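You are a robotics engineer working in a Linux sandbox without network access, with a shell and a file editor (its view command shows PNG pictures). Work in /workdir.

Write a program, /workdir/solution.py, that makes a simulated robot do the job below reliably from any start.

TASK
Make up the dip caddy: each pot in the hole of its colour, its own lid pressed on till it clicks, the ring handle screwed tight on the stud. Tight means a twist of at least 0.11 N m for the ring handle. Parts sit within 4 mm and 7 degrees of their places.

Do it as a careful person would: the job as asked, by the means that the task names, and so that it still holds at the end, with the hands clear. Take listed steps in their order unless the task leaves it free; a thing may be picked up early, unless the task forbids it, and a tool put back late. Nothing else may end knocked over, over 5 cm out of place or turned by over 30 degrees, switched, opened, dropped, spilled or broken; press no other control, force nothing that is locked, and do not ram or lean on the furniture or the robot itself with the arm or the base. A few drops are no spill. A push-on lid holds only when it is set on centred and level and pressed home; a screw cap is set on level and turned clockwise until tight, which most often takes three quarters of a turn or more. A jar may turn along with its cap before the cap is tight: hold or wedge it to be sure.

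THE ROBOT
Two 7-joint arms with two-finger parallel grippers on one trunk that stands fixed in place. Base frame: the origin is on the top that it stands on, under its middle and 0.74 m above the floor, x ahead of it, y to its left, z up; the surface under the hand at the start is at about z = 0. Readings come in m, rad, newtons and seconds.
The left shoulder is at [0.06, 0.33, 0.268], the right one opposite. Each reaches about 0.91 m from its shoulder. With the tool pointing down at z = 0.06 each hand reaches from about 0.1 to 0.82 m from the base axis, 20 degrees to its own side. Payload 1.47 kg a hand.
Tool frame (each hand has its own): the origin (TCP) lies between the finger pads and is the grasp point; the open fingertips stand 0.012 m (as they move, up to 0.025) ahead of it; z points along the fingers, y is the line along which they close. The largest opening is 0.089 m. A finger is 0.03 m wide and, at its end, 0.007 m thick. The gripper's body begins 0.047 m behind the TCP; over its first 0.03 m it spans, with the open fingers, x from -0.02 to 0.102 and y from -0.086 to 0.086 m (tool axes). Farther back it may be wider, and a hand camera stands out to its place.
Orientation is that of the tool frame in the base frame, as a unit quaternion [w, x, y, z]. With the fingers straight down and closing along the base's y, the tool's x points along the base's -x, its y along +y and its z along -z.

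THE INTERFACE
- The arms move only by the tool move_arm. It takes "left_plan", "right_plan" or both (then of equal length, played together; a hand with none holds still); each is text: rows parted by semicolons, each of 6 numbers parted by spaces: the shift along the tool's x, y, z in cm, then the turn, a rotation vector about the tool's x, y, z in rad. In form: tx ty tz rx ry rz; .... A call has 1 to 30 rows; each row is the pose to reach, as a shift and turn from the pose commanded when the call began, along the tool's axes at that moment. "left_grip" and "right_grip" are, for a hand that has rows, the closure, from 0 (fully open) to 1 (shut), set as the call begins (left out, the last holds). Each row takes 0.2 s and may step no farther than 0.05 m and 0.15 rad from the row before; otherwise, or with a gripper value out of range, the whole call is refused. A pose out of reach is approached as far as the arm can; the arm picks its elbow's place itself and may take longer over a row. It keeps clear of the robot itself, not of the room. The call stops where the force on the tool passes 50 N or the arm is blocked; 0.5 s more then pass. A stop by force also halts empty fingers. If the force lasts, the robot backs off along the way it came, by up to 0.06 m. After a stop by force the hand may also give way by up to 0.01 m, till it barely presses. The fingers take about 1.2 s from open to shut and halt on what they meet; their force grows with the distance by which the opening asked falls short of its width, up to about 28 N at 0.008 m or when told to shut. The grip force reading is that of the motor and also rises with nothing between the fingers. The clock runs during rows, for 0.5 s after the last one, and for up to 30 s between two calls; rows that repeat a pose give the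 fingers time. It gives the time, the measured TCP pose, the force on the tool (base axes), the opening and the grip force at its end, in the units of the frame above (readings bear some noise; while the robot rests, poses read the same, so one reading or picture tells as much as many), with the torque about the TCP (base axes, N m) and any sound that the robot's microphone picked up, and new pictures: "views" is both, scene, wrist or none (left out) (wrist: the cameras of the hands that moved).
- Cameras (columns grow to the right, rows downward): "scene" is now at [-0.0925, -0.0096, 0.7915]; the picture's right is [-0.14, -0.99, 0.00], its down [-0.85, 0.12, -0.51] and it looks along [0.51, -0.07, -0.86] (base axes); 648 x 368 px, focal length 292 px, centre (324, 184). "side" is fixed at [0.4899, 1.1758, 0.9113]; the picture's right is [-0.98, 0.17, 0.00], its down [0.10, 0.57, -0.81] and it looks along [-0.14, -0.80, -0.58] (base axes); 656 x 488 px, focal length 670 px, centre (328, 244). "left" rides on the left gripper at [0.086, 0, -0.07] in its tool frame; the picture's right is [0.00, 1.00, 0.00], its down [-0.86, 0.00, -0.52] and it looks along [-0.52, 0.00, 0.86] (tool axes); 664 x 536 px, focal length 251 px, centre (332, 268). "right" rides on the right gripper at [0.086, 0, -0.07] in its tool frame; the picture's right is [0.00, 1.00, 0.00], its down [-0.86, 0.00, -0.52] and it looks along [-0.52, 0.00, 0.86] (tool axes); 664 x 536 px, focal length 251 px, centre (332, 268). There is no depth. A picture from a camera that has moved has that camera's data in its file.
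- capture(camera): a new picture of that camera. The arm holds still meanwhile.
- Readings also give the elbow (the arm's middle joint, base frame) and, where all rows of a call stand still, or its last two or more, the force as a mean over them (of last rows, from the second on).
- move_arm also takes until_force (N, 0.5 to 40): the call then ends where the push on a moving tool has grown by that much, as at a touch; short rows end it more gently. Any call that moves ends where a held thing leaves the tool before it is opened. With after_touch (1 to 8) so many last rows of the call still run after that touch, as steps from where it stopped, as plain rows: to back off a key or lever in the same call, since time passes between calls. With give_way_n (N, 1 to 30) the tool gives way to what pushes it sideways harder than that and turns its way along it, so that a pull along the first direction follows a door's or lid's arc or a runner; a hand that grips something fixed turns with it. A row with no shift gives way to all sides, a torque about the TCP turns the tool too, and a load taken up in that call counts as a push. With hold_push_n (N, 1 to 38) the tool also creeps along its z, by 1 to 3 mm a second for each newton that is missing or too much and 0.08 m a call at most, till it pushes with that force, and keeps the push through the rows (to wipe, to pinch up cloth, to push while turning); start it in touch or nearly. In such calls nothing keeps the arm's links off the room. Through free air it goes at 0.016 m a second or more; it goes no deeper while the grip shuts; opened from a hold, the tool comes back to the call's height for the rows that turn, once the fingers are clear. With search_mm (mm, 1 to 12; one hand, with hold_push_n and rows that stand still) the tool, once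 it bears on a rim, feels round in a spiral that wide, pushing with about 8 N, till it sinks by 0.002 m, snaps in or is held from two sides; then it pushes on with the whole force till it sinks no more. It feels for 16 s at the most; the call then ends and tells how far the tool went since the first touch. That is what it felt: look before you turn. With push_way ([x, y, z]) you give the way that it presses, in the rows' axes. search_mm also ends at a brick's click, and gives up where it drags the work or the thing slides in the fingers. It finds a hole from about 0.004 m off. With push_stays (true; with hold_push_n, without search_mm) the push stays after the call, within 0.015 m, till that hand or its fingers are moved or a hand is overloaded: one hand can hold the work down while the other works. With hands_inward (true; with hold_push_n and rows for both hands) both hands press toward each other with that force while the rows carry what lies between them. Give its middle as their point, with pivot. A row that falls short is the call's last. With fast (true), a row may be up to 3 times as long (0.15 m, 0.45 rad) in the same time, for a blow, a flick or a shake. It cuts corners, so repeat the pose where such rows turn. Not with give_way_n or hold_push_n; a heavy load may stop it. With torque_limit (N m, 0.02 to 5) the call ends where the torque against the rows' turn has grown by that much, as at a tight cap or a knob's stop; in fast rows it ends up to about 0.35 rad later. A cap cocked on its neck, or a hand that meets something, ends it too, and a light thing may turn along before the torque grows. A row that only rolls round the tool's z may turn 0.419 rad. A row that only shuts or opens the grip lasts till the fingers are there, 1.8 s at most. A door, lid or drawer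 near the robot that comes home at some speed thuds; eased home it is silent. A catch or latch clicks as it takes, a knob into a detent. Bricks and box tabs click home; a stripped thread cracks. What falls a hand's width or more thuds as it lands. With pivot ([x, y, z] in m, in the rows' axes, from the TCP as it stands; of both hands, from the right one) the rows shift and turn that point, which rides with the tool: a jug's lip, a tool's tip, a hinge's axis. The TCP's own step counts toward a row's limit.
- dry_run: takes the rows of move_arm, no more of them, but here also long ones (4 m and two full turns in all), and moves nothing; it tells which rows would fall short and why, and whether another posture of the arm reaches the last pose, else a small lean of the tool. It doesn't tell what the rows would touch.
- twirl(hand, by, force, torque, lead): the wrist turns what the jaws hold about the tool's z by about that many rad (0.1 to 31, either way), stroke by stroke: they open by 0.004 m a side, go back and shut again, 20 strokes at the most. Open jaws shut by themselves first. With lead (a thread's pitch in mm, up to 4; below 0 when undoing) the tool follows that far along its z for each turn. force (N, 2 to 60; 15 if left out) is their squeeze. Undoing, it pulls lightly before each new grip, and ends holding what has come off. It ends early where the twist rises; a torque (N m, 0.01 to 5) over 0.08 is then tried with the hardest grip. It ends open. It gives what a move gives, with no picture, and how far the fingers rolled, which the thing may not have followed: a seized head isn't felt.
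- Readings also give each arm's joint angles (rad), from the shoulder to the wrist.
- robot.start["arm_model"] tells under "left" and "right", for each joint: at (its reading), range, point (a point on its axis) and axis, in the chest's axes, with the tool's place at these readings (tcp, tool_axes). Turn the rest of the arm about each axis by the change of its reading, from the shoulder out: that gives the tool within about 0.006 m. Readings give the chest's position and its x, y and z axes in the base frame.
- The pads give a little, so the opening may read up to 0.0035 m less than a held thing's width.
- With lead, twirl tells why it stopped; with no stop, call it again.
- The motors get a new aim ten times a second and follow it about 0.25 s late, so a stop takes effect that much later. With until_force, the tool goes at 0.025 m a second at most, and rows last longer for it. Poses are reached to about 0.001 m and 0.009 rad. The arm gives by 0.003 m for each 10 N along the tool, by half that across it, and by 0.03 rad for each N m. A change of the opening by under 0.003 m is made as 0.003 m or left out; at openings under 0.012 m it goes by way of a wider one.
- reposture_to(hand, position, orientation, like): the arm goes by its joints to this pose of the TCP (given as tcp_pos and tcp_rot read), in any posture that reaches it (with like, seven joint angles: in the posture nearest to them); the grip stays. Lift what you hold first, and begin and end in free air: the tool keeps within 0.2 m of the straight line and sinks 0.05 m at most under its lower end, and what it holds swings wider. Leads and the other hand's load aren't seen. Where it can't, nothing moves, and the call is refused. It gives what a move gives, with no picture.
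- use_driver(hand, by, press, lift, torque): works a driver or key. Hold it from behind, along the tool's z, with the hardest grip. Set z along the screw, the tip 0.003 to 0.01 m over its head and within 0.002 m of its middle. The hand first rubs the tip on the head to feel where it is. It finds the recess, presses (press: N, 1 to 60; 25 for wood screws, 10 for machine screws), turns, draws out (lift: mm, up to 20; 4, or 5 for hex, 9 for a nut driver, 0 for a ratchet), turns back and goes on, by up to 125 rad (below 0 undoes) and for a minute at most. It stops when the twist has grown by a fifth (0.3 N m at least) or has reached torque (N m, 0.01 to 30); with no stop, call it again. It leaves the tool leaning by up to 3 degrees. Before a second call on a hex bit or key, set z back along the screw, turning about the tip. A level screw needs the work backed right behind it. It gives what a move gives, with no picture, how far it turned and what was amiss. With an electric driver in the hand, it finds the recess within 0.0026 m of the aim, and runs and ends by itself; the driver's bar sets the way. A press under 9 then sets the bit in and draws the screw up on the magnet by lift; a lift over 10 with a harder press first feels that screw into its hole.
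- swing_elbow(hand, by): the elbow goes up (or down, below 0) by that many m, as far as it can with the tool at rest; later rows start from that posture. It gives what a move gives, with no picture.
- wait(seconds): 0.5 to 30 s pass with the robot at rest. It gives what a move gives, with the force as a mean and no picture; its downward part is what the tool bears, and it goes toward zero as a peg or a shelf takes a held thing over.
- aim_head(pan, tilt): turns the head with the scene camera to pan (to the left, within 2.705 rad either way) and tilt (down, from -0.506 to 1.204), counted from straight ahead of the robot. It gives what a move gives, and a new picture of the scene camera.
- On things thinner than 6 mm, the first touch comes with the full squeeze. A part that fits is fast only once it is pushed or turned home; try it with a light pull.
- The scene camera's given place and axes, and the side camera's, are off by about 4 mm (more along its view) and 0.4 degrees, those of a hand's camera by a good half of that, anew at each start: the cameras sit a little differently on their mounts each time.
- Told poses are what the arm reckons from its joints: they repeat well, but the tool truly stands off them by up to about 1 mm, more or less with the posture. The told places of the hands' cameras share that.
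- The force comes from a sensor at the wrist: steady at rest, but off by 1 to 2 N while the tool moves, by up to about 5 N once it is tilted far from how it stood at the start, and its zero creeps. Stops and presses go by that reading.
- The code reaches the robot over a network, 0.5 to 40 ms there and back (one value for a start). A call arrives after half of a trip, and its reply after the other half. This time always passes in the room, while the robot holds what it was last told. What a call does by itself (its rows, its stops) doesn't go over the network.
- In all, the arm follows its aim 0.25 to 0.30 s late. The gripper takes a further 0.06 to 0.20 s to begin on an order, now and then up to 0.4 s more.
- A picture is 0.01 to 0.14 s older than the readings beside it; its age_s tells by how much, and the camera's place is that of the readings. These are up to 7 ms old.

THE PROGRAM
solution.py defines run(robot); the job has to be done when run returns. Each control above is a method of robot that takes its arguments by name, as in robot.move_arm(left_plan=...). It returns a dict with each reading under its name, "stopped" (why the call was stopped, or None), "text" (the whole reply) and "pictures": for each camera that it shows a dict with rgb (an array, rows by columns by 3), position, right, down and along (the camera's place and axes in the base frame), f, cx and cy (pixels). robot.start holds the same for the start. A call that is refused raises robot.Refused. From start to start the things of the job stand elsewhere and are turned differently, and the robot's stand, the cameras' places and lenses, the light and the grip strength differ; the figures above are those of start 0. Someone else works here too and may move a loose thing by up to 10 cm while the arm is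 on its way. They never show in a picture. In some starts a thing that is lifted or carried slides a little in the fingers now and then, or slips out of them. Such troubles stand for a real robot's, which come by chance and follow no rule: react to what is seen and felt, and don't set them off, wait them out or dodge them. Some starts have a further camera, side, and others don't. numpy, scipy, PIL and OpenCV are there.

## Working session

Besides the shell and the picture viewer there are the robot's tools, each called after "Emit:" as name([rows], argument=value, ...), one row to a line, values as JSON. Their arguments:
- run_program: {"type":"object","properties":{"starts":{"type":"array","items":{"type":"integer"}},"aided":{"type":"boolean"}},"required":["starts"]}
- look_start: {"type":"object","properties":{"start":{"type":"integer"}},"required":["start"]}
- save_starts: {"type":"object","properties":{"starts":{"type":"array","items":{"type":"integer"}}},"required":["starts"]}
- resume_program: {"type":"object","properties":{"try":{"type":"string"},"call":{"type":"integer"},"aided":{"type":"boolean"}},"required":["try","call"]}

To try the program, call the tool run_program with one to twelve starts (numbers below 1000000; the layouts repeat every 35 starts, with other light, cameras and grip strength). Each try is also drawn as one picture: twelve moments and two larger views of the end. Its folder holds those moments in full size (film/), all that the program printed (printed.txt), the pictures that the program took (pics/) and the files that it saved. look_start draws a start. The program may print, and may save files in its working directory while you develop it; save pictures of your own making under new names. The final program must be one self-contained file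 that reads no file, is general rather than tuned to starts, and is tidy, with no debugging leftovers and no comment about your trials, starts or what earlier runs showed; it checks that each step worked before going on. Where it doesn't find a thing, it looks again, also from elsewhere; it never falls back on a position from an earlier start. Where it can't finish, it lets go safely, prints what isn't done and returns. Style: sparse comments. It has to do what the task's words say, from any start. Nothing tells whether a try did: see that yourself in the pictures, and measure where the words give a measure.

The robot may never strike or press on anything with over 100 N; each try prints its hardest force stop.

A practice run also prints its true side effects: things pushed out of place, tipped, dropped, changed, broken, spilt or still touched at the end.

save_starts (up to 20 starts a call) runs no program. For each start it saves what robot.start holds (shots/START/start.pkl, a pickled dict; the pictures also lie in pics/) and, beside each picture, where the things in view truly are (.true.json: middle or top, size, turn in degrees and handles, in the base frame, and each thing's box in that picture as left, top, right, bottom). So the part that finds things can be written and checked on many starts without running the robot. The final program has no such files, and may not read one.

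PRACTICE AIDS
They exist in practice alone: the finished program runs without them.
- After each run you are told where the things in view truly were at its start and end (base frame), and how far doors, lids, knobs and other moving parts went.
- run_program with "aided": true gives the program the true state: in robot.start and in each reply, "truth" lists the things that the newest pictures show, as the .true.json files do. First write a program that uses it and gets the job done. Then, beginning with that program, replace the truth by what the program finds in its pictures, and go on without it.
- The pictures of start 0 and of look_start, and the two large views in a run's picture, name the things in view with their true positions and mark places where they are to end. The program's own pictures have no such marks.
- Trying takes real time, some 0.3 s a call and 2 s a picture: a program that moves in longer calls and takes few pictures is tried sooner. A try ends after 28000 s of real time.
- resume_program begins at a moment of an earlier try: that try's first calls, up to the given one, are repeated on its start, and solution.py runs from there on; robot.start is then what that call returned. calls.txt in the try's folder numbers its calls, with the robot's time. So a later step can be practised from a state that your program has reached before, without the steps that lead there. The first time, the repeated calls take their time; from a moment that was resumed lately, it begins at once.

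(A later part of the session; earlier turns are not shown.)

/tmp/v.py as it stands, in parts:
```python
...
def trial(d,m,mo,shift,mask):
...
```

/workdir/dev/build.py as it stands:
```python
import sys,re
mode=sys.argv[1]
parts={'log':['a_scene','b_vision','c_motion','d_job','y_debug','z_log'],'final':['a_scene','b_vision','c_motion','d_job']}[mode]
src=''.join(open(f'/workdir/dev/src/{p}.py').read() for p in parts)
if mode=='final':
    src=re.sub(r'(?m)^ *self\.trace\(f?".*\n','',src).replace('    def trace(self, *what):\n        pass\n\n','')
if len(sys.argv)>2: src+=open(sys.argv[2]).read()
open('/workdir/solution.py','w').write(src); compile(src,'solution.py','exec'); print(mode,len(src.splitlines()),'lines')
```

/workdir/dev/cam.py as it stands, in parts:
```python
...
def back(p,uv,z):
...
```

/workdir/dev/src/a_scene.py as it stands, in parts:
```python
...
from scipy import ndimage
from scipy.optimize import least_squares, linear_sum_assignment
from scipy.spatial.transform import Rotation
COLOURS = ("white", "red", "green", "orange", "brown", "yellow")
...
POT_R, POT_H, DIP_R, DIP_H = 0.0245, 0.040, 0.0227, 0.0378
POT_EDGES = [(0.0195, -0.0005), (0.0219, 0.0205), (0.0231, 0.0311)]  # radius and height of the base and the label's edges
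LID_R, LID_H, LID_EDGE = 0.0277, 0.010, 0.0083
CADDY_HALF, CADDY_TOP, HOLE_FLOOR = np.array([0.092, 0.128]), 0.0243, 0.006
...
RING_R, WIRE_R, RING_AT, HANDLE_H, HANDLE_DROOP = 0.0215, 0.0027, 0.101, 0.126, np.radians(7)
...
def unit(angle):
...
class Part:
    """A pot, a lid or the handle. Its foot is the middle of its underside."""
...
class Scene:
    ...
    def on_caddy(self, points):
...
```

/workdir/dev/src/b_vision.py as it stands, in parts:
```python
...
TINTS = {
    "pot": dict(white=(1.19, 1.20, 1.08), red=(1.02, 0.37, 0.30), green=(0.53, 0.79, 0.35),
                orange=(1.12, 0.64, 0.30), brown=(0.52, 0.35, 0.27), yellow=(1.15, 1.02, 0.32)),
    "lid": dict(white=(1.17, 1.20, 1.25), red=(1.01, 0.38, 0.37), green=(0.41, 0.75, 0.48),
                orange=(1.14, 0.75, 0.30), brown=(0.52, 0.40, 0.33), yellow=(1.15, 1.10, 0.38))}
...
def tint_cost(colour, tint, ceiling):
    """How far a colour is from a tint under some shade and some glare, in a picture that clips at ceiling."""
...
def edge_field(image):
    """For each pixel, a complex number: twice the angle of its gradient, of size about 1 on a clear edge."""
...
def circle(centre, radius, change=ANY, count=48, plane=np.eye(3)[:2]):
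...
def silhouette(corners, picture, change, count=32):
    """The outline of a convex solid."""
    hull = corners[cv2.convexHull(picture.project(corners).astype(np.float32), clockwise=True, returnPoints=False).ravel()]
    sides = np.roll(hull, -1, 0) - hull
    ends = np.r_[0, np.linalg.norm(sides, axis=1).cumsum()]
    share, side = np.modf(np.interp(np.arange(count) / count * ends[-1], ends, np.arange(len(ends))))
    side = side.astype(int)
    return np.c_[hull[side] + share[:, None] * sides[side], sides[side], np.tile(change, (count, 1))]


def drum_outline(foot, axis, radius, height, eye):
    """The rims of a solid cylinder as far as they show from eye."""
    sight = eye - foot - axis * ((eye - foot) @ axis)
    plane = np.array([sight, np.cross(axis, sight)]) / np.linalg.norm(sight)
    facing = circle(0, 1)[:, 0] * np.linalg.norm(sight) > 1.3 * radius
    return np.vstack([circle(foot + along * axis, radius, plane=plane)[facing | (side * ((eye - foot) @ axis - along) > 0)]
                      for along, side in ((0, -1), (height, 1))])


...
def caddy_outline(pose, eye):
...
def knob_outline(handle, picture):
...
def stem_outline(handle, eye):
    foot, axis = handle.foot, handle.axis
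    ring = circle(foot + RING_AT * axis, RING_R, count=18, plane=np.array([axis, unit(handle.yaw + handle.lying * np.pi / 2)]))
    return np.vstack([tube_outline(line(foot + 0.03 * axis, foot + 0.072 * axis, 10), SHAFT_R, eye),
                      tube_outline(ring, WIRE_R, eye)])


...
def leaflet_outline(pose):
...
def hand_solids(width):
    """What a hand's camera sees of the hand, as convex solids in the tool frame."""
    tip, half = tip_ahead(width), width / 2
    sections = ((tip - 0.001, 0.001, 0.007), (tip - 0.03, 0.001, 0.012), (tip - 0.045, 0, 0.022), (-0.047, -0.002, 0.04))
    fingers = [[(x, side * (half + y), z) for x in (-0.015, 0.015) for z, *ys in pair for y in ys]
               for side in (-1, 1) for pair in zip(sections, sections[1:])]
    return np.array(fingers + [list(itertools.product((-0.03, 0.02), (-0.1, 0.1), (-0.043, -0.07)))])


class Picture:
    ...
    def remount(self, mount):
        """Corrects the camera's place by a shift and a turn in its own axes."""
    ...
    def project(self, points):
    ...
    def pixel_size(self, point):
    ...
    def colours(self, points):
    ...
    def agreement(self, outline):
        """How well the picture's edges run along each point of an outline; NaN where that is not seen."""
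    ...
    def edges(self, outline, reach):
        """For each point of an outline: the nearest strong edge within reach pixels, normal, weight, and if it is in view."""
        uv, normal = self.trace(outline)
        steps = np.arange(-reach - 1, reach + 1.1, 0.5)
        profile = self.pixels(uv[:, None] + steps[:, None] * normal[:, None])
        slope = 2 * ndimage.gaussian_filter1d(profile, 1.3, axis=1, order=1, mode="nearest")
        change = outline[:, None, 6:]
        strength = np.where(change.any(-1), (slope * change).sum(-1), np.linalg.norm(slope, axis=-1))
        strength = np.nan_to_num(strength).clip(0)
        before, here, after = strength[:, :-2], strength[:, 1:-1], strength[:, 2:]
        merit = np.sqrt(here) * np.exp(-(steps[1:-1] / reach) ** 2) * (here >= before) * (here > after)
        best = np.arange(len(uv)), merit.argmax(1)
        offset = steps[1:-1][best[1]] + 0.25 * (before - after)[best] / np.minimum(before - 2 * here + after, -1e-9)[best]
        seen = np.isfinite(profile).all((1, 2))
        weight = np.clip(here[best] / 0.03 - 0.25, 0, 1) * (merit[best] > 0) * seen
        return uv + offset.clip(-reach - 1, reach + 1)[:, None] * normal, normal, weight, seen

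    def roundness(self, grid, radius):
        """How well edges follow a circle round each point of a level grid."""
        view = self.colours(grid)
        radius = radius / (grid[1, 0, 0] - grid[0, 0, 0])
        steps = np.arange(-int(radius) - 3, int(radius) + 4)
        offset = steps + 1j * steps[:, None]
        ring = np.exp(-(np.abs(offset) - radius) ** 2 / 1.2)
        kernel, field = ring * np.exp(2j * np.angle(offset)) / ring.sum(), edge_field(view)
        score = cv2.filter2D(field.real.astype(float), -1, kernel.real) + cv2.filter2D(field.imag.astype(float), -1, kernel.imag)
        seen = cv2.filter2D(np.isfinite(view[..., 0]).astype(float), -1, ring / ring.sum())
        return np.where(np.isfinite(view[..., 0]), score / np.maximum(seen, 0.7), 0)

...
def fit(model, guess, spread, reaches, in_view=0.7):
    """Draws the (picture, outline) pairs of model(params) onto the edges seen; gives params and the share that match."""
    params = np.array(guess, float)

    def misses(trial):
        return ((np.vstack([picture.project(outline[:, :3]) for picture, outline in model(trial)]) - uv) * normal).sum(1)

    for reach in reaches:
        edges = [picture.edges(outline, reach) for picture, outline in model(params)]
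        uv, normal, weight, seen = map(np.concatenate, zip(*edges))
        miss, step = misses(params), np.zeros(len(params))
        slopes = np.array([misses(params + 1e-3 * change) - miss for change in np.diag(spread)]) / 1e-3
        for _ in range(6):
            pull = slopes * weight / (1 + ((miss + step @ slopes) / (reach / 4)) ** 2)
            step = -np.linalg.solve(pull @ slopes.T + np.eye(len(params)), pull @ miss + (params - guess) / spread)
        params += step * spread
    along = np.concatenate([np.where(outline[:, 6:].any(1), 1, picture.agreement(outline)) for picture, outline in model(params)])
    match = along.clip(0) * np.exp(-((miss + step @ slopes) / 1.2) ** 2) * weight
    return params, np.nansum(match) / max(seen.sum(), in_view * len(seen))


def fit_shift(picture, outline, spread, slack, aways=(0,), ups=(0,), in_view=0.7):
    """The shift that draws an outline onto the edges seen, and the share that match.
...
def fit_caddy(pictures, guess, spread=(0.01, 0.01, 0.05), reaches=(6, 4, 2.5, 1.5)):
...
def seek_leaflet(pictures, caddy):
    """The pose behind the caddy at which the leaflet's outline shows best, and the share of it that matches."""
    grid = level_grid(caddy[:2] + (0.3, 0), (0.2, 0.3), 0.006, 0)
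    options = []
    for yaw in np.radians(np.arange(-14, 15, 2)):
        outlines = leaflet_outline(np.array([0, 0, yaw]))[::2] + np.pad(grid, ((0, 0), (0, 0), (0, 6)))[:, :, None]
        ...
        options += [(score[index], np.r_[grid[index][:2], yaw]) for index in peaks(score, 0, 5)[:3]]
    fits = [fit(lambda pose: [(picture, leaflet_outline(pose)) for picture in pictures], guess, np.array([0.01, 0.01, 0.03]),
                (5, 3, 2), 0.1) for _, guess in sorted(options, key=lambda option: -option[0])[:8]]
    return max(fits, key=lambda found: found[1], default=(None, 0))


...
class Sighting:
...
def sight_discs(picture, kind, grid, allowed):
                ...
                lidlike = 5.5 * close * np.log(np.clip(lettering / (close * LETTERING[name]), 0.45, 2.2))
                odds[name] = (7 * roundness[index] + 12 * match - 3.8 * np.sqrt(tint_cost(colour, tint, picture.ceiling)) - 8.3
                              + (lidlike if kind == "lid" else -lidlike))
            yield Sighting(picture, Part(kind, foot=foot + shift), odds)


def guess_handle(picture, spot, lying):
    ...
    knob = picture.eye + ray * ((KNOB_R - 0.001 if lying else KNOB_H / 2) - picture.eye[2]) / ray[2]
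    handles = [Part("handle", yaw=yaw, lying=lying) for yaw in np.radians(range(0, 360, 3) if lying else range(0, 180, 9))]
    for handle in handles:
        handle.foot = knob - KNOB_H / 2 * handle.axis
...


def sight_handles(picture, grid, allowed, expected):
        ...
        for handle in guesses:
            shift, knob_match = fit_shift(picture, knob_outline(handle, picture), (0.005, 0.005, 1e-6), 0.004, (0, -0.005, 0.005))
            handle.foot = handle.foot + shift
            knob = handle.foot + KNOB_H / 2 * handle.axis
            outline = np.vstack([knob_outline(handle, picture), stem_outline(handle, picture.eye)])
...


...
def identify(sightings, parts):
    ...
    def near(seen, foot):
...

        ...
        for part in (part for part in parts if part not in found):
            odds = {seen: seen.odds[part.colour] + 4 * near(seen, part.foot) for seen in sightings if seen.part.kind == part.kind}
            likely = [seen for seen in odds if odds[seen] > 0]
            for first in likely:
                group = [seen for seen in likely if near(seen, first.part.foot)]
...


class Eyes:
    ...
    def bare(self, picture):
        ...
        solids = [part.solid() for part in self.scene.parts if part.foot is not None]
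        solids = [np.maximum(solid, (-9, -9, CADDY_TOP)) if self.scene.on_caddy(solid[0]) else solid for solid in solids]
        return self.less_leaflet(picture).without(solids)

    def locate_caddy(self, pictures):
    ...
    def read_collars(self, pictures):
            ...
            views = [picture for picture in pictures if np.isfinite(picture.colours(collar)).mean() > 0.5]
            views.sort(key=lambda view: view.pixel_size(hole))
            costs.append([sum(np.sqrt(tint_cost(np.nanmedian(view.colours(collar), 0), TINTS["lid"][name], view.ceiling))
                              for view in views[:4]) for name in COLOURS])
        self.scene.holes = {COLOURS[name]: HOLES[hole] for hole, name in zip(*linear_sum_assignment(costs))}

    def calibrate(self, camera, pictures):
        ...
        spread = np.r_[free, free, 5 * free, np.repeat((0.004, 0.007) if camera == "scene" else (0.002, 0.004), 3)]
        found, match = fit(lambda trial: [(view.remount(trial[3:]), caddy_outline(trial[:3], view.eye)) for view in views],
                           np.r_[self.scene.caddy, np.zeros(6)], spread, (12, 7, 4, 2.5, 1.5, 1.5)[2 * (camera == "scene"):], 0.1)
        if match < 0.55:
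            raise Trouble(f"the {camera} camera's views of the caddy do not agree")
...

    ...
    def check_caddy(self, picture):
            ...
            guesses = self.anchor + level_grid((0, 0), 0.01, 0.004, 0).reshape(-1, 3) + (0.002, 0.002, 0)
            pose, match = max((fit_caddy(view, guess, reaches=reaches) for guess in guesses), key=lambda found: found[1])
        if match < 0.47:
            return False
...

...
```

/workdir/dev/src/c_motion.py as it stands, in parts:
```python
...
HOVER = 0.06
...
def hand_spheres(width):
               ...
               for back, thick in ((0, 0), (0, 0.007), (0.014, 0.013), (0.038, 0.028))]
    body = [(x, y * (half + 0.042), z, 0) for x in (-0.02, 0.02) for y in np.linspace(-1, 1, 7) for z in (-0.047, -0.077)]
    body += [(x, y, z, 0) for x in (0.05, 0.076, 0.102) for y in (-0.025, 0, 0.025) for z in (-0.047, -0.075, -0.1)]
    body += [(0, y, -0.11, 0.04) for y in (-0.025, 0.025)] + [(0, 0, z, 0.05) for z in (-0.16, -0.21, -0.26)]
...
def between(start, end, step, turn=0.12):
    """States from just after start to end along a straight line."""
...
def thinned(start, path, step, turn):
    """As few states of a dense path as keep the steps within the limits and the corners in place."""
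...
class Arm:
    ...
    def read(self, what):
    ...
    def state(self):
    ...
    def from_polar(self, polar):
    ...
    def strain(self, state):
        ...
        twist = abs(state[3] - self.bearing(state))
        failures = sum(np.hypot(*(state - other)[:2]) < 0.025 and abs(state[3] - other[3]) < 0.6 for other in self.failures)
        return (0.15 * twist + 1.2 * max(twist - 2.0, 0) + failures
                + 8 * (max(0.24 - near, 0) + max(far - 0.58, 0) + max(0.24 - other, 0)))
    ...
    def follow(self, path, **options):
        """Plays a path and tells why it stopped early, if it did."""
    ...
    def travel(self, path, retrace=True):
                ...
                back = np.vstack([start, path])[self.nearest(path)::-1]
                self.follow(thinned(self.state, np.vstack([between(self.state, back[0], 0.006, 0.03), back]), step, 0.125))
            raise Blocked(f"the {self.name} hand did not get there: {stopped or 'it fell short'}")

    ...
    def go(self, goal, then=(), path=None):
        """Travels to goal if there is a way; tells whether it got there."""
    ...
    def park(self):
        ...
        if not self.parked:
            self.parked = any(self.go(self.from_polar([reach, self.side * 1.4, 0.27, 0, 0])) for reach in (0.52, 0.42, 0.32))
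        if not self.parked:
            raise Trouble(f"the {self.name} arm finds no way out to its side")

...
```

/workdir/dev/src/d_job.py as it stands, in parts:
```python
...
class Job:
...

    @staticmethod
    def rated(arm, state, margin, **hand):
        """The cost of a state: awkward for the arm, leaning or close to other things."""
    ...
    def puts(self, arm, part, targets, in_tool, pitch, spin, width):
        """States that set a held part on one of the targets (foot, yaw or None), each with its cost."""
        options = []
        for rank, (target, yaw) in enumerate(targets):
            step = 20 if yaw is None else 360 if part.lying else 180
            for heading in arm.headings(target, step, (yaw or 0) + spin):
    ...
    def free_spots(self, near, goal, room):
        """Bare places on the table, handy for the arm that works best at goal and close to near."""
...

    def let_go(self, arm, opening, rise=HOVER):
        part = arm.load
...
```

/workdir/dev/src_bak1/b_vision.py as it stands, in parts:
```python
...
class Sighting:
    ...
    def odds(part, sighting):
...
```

```bash
cd /workdir && python3 - <<'E'
def edit(p, pairs):
    s=open(p).read()
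    for a,b in pairs:
        assert s.count(a)==1,(p,a,s.count(a))
        s=s.replace(a,b)
    open(p,'w').write(s)
edit('dev/src/a_scene.py',[
("from scipy.optimize import least_squares, linear_sum_assignment","from scipy.optimize import linear_sum_assignment"),
("  # radius and height of the base and the label's edges","  # radius, height: the base and the label's edges"),
])
edit('dev/src/b_vision.py',[
('''    hull = corners[cv2.convexHull(picture.project(corners).astype(np.float32), clockwise=True, returnPoints=False).ravel()]
''','''    pixels = picture.project(corners).astype(np.float32)
    hull = corners[cv2.convexHull(pixels, clockwise=True, returnPoints=False).ravel()]
'''),
('''    return np.vstack([circle(foot + along * axis, radius, plane=plane)[facing | (side * ((eye - foot) @ axis - along) > 0)]
''','''    above = (eye - foot) @ axis
    return np.vstack([circle(foot + along * axis, radius, plane=plane)[facing | (side * (above - along) > 0)]
'''),
('''    ring = circle(foot + RING_AT * axis, RING_R, count=18, plane=np.array([axis, unit(handle.yaw + handle.lying * np.pi / 2)]))
''','''    plane = np.array([axis, unit(handle.yaw + handle.lying * np.pi / 2)])
    ring = circle(foot + RING_AT * axis, RING_R, count=18, plane=plane)
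'''),
('''    sections = ((tip - 0.001, 0.001, 0.007), (tip - 0.03, 0.001, 0.012), (tip - 0.045, 0, 0.022), (-0.047, -0.002, 0.04))
''','''    sections = ((tip - 0.001, 0.001, 0.007), (tip - 0.03, 0.001, 0.012),
                (tip - 0.045, 0, 0.022), (-0.047, -0.002, 0.04))
'''),
('''"""For each point of an outline: the nearest strong edge within reach pixels, normal, weight, and if it is in view."""''',
 '''"""For each point of an outline: the nearest strong edge within reach pixels, normal, weight, if in view."""'''),
('''        offset = steps[1:-1][best[1]] + 0.25 * (before - after)[best] / np.minimum(before - 2 * here + after, -1e-9)[best]
''','''        bend = np.minimum(before - 2 * here + after, -1e-9)
        offset = steps[1:-1][best[1]] + 0.25 * (before - after)[best] / bend[best]
'''),
('''        kernel, field = ring * np.exp(2j * np.angle(offset)) / ring.sum(), edge_field(view)
        score = cv2.filter2D(field.real.astype(float), -1, kernel.real) + cv2.filter2D(field.imag.astype(float), -1, kernel.imag)
''','''        kernel, edges = ring * np.exp(2j * np.angle(offset)) / ring.sum(), edge_field(view).astype(complex)
        score = cv2.filter2D(edges.real, -1, kernel.real) + cv2.filter2D(edges.imag, -1, kernel.imag)
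'''),
('''"""Draws the (picture, outline) pairs of model(params) onto the edges seen; gives params and the share that match."""''',
 '''"""Draws the (picture, outline) pairs of model(params) onto the edges seen; gives params and the share matched."""'''),
('''        return ((np.vstack([picture.project(outline[:, :3]) for picture, outline in model(trial)]) - uv) * normal).sum(1)
''','''        drawn = np.vstack([picture.project(outline[:, :3]) for picture, outline in model(trial)])
        return ((drawn - uv) * normal).sum(1)
'''),
('''    along = np.concatenate([np.where(outline[:, 6:].any(1), 1, picture.agreement(outline)) for picture, outline in model(params)])
''','''    along = np.concatenate([np.where(outline[:, 6:].any(1), 1, picture.agreement(outline))
                            for picture, outline in model(params)])
'''),
('''    fits = [fit(lambda pose: [(picture, leaflet_outline(pose)) for picture in pictures], guess, np.array([0.01, 0.01, 0.03]),
                (5, 3, 2), 0.1) for _, guess in sorted(options, key=lambda option: -option[0])[:8]]
''','''    fits = [fit(lambda pose: [(picture, leaflet_outline(pose)) for picture in pictures],
                guess, np.array([0.01, 0.01, 0.03]), (5, 3, 2), 0.1)
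            for _, guess in sorted(options, key=lambda option: -option[0])[:8]]
'''),
('''                odds[name] = (7 * roundness[index] + 12 * match - 3.8 * np.sqrt(tint_cost(colour, tint, picture.ceiling)) - 8.3
                              + (lidlike if kind == "lid" else -lidlike))
''','''                odds[name] = (7 * roundness[index] + 12 * match + (lidlike if kind == "lid" else -lidlike)
                              - 3.8 * np.sqrt(tint_cost(colour, tint, picture.ceiling)) - 8.3)
'''),
('''    handles = [Part("handle", yaw=yaw, lying=lying) for yaw in np.radians(range(0, 360, 3) if lying else range(0, 180, 9))]
''','''    yaws = np.radians(range(0, 360, 3) if lying else range(0, 180, 9))
    handles = [Part("handle", yaw=yaw, lying=lying) for yaw in yaws]
'''),
('''            shift, knob_match = fit_shift(picture, knob_outline(handle, picture), (0.005, 0.005, 1e-6), 0.004, (0, -0.005, 0.005))
''','''            shift, knob_match = fit_shift(picture, knob_outline(handle, picture), (0.005, 0.005, 1e-6), 0.004,
                                          (0, -0.005, 0.005))
'''),
('''            odds = {seen: seen.odds[part.colour] + 4 * near(seen, part.foot) for seen in sightings if seen.part.kind == part.kind}
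''','''            odds = {seen: seen.odds[part.colour] + 4 * near(seen, part.foot)
                    for seen in sightings if seen.part.kind == part.kind}
'''),
('''        solids = [np.maximum(solid, (-9, -9, CADDY_TOP)) if self.scene.on_caddy(solid[0]) else solid for solid in solids]
''','''        solids = [np.maximum(solid, (-9, -9, CADDY_TOP)) if self.scene.on_caddy(solid[0]) else solid
                  for solid in solids]
'''),
('''            views.sort(key=lambda view: view.pixel_size(hole))
            costs.append([sum(np.sqrt(tint_cost(np.nanmedian(view.colours(collar), 0), TINTS["lid"][name], view.ceiling))
                              for view in views[:4]) for name in COLOURS])
''','''            views.sort(key=lambda view: view.pixel_size(hole))
            seen = [(np.nanmedian(view.colours(collar), 0), view.ceiling) for view in views[:4]]
            costs.append([sum(np.sqrt(tint_cost(colour, TINTS["lid"][name], ceiling)) for colour, ceiling in seen)
                          for name in COLOURS])
'''),
('''        found, match = fit(lambda trial: [(view.remount(trial[3:]), caddy_outline(trial[:3], view.eye)) for view in views],
                           np.r_[self.scene.caddy, np.zeros(6)], spread, (12, 7, 4, 2.5, 1.5, 1.5)[2 * (camera == "scene"):], 0.1)
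''','''        reaches = (4, 2.5, 1.5, 1.5) if camera == "scene" else (12, 7, 4, 2.5, 1.5, 1.5)

        def model(trial):
            return [(view.remount(trial[3:]), caddy_outline(trial[:3], view.eye)) for view in views]

        found, match = fit(model, np.r_[self.scene.caddy, np.zeros(6)], spread, reaches, 0.1)
'''),
('''            pose, match = max((fit_caddy(view, guess, reaches=reaches) for guess in guesses), key=lambda found: found[1])
''','''            fits = [fit_caddy(view, guess, reaches=reaches) for guess in guesses]
            pose, match = max(fits, key=lambda found: found[1])
'''),
])
edit('dev/src/c_motion.py',[
('''    body = [(x, y * (half + 0.042), z, 0) for x in (-0.02, 0.02) for y in np.linspace(-1, 1, 7) for z in (-0.047, -0.077)]
''','''    body = [(x, y, z, 0) for x in (-0.02, 0.02) for y in (half + 0.042) * np.linspace(-1, 1, 7)
            for z in (-0.047, -0.077)]
'''),
('''        failures = sum(np.hypot(*(state - other)[:2]) < 0.025 and abs(state[3] - other[3]) < 0.6 for other in self.failures)
''','''        failures = sum(np.hypot(*(state - failed)[:2]) < 0.025 and abs(state[3] - failed[3]) < 0.6
                       for failed in self.failures)
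'''),
('''                self.follow(thinned(self.state, np.vstack([between(self.state, back[0], 0.006, 0.03), back]), step, 0.125))
''','''                back = np.vstack([between(self.state, back[0], 0.006, 0.03), back])
                self.follow(thinned(self.state, back, step, 0.125))
'''),
('''            self.parked = any(self.go(self.from_polar([reach, self.side * 1.4, 0.27, 0, 0])) for reach in (0.52, 0.42, 0.32))
''','''            self.parked = any(self.go(self.from_polar([reach, self.side * 1.4, 0.27, 0, 0]))
                              for reach in (0.52, 0.42, 0.32))
'''),
])
edit('dev/src/d_job.py',[
('''        options = []
        for spot, yaw in itertools.product(self.free_spots(handle.foot, self.scene.caddy, 0.09), np.radians(range(0, 360, 30))):
''','''        options, spots = [], self.free_spots(handle.foot, self.scene.caddy, 0.09)
        for spot, yaw in itertools.product(spots, np.radians(range(0, 360, 30))):
'''),
('''    def let_go(self, arm, opening, rise=HOVER):''','''    @staticmethod
    def let_go(arm, opening, rise=HOVER):'''),
])
E
python3 dev/build.py final && awk 'length>120 {print FILENAME": "FNR": "length}' solution.py; sed -i 's/for d in sorted(glob.glob(.runs.036_.*/for d in sorted(glob.glob("runs\/036_*"))[:4]:/' /tmp/g3.py; python3 /tmp/g3.py; grep -n '#\|"""' solution.py | cut -c1-140
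```

```text
final 1665 lines
24 0 [-2.2 -2.  -1.5 -1.1 -0.8  0.4  0.7  1.   1.2  2.5]
1:"""Make up the dip caddy: pots into their holes, lids pressed on, the ring handle screwed tight."""
15:# Sizes of the parts, m.
17:POT_EDGES = [(0.0195, -0.0005), (0.0219, 0.0205), (0.0231, 0.0311)]  # radius, height: the base and the label's edges
33:    """A step did not work."""
37:    """An arm did not get where it was sent."""
41:    """A part is not where it was seen."""
58:    """Points given in the frame of a thing at pose (x, y, yaw)."""
86:    """A pot, a lid or the handle. Its foot is the middle of its underside."""
114:        """Two directions across the axis; the first is level."""
119:        """The room that the part needs while carried, as rows of x, y, z, radius; it may slide down in the fingers."""
127:        """The corners of a prism round the part."""
140:    """Where the things are, as far as they have been seen."""
164:        """Whether a pot stands in its hole, a lid lies over it, or the handle is on the stud."""
169:        """Distance to the leaflet and to the wall behind it, less a margin."""
179:        """Distance to the arms' columns and the head's mast."""
189:        """Distance from each point to the nearest thing other than the table."""
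198:# Colours as multiples of the table's.
204:# A face with more fine contrast than this bears a lid's lettering.
210:    """How far a colour is from a tint under some shade and some glare, in a picture that clips at ceiling."""
222:    """Indices of a map's local maxima, the best first."""
229:    """For each pixel, a complex number: twice the angle of its gradient, of size about 1 on a clear edge."""
237:# An outline has rows of a point, its tangent, and the change of colour from its left to its right.
258:    """The outline of a convex solid."""
269:    """The rims of a solid cylinder as far as they show from eye."""
281:    # The rim hides the near edge of the dip, so that the edge seen is higher there.
290:    """A pot from close by: its dip, and what the rim leaves in view of its base, its label and its sides."""
344:    """What a hand's camera sees of the hand, as convex solids in the tool frame."""
354:    """A picture whose colours are multiples of the table's; they are NaN where the view is blocked."""
372:        """Corrects the camera's place by a shift and a turn in its own axes."""
378:        """A copy in which convex solids, each given by its corners, block the view."""
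391:        """The pixels that bound a convex solid, as far as it lies before the camera."""
407:        """Shrinking ranges, in pixels, in which to look for the edges of a thing that may be off by slack."""
419:        """Where an outline lies in the picture, and its normals there."""
425:        """How well the picture's edges run along each point of an outline; NaN where that is not seen."""
433:        """For each point of an outline: the nearest strong edge within reach pixels, normal, weight, if in view."""
451:        """How well edges follow a circle round each point of a level grid."""
467:    """Draws the (picture, outline) pairs of model(params) onto the edges seen; gives params and the share matched."""
490:    """The shift that draws an outline onto the edges seen, and the share that match.
493:    """
514:    """The dark slab in an area that best shows the caddy's outline: its pose, and the share that matches."""
528:    """The pose behind the caddy at which the leaflet's outline shows best, and the share of it that matches."""
543:    """Something like a part in one picture, with the log odds for each colour that it may have."""
558:    """Pots or lids that stand on the allowed points of a level grid."""
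580:    """The handle whose knob shows at a spot and whose stem agrees best with the picture."""
592:    """Dark knobs with a shaft and a ring, lying or standing on the allowed points of a level grid."""
615:    """How far a held part is from where it was thought to be; None where it does not show upright."""
632:    """The best sighting of each part that shows; what one part accounts for is not used for another."""
656:    """Takes pictures and keeps the scene up to date."""
667:        """A picture from the scene camera, turned to the table if it rides on the head."""
673:        """A picture from a hand, less the hand and its load; finds how the load sits in the fingers."""
690:        """The picture less the parts and the leaflet, which hide the caddy."""
703:        """Seeks the caddy round its place in a picture from the head, and tells whether it has been moved."""
718:        """Gives each hole the colour of its collar."""
730:        """Finds how a camera sits on its mount from its views of the caddy."""
753:        """Weighs one close picture against the caddy's measured pose; false if it shows the caddy to be gone."""
786:        """Finds anew all the parts that are not done with."""
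795:        """Looks for a part in a close picture, and corrects the places of its neighbours."""
807:# A state of a hand is (x, y, z, heading, pitch): the fingers close along a level line, the camera
808:# stands out towards the heading, and a positive pitch tips the fingers towards the heading.
816:    """The tool's axes as columns, for one state or for rows of them."""
824:    """The state that brings a point of the tool frame to a point of the base frame."""
843:    """Fingers shut to width on an upright thing, with their lowest edge as high as point."""
851:    """The fingers, and the rest of the hand, as rows of x, y, z, radius in the tool frame."""
863:    """States from just after start to end along a straight line."""
869:    """As few states of a dense path as keep the steps within the limits and the corners in place."""
883:    """The robot with its newest readings and the sounds heard."""
949:        """Headings that the wrist's range allows over a point."""
955:        """How awkward a state is for the arm; infinite where it is out of reach."""
968:        """The least distance between the arm and the room along a path."""
983:        """Paths that swing round the arm's column and keep clear of the room, the short ones first."""
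1001:        """The plan for a path; a lead-in parts the first step where the tool has been pushed askew."""
1013:        """What a dry run has against these paths, played one after the other; empty if nothing."""
1024:        """A path to goal from which the paths of then can be played, or None."""
1042:        """Plays a path and tells why it stopped early, if it did."""
1064:        """Plays a path to its end, or else goes back the way it came."""
1081:        """Travels to goal if there is a way; tells whether it got there."""
1091:        """Goes over goal and down to it, gently for the last stretch; tells whether it touched on the way."""
1103:        """A small step from the commanded pose, which keeps up a push."""
1108:        """Rolls the tool clockwise about its own axis, from the commanded pose."""
1122:        """Notes that the fingers hold a part, which is upright when the tool has this pitch."""
1134:        """Swings the arm out to its own side, where it leaves the table to the other arm and the head."""
1142:        """Parks the arm in its usual posture, as rows may have wound it up or folded its wrist over."""
1150:# Openings of the fingers, m: before the grip, on the thing, and as asked for in the grip.
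1153:# How much too high a part may come to rest and still be in its seat.
1176:    # Looking
1185:        """Pictures of the whole table from both hands and the head, each time from other places."""
1197:        """Close pictures of the caddy from three sides."""
1210:        """Finds the caddy, sets the cameras right by it, and then finds the parts."""
1226:        """A close picture over the caddy. If the caddy seems gone, the arm makes way for the head to seek it."""
1243:    # Choosing how to take and put things
1263:        """The cost of a state: awkward for the arm, leaning or close to other things."""
1271:        """States that set a held part on one of the targets (foot, yaw or None), each with its cost."""
1284:        """Bare places on the table, handy for the arm that works best at goal and close to near."""
1300:    # Taking and putting
1303:        """Takes a part in a way that lets it be put on one of the targets; gives the arm, or None."""
1326:        """Goes over a grasp, provided that the part can be carried from there to one of the puts."""
1344:        """Looks at the part from above the grasp, goes down, shuts the fingers and lifts it."""
1368:        """Brings the load over one of the targets, and tells which."""
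1378:        """Sets the load into its seat at target(); where it lands too high, tries again a little to the side."""
1400:        """Brings the knob over the stud from beside it, as it barely fits between the lids, and gives its seat anew.
1403:        """
1443:        """Takes a part for a place on the caddy, by way of the table where no arm can do it at once."""
1451:                # What comes off the caddy may be askew, and is levelled on the table first.
1465:        """Stands the lying handle on its knob, after laying it somewhere better if need be."""
1485:    # The three kinds of step
1489:            # The middle pots go a little outward, to leave the knob room between their lids.
1603:        """Takes the ring anew, centred over the stud, and turns it clockwise (way 1) or back; tells if it resisted."""
1621:    # The whole job
1627:        """Sets down what a hand still holds and lifts the hands clear."""
1637:        """Tries a step twice at most, and tells whether it worked."""
```

```bash
cd /workdir && cp -r dev/src dev/src_bak6 && cp solution.py dev/final_v1.py && md5sum solution.py
```

```text
47ce46f9ce720cb1fc69df4fbf7ae8e9  solution.py
```

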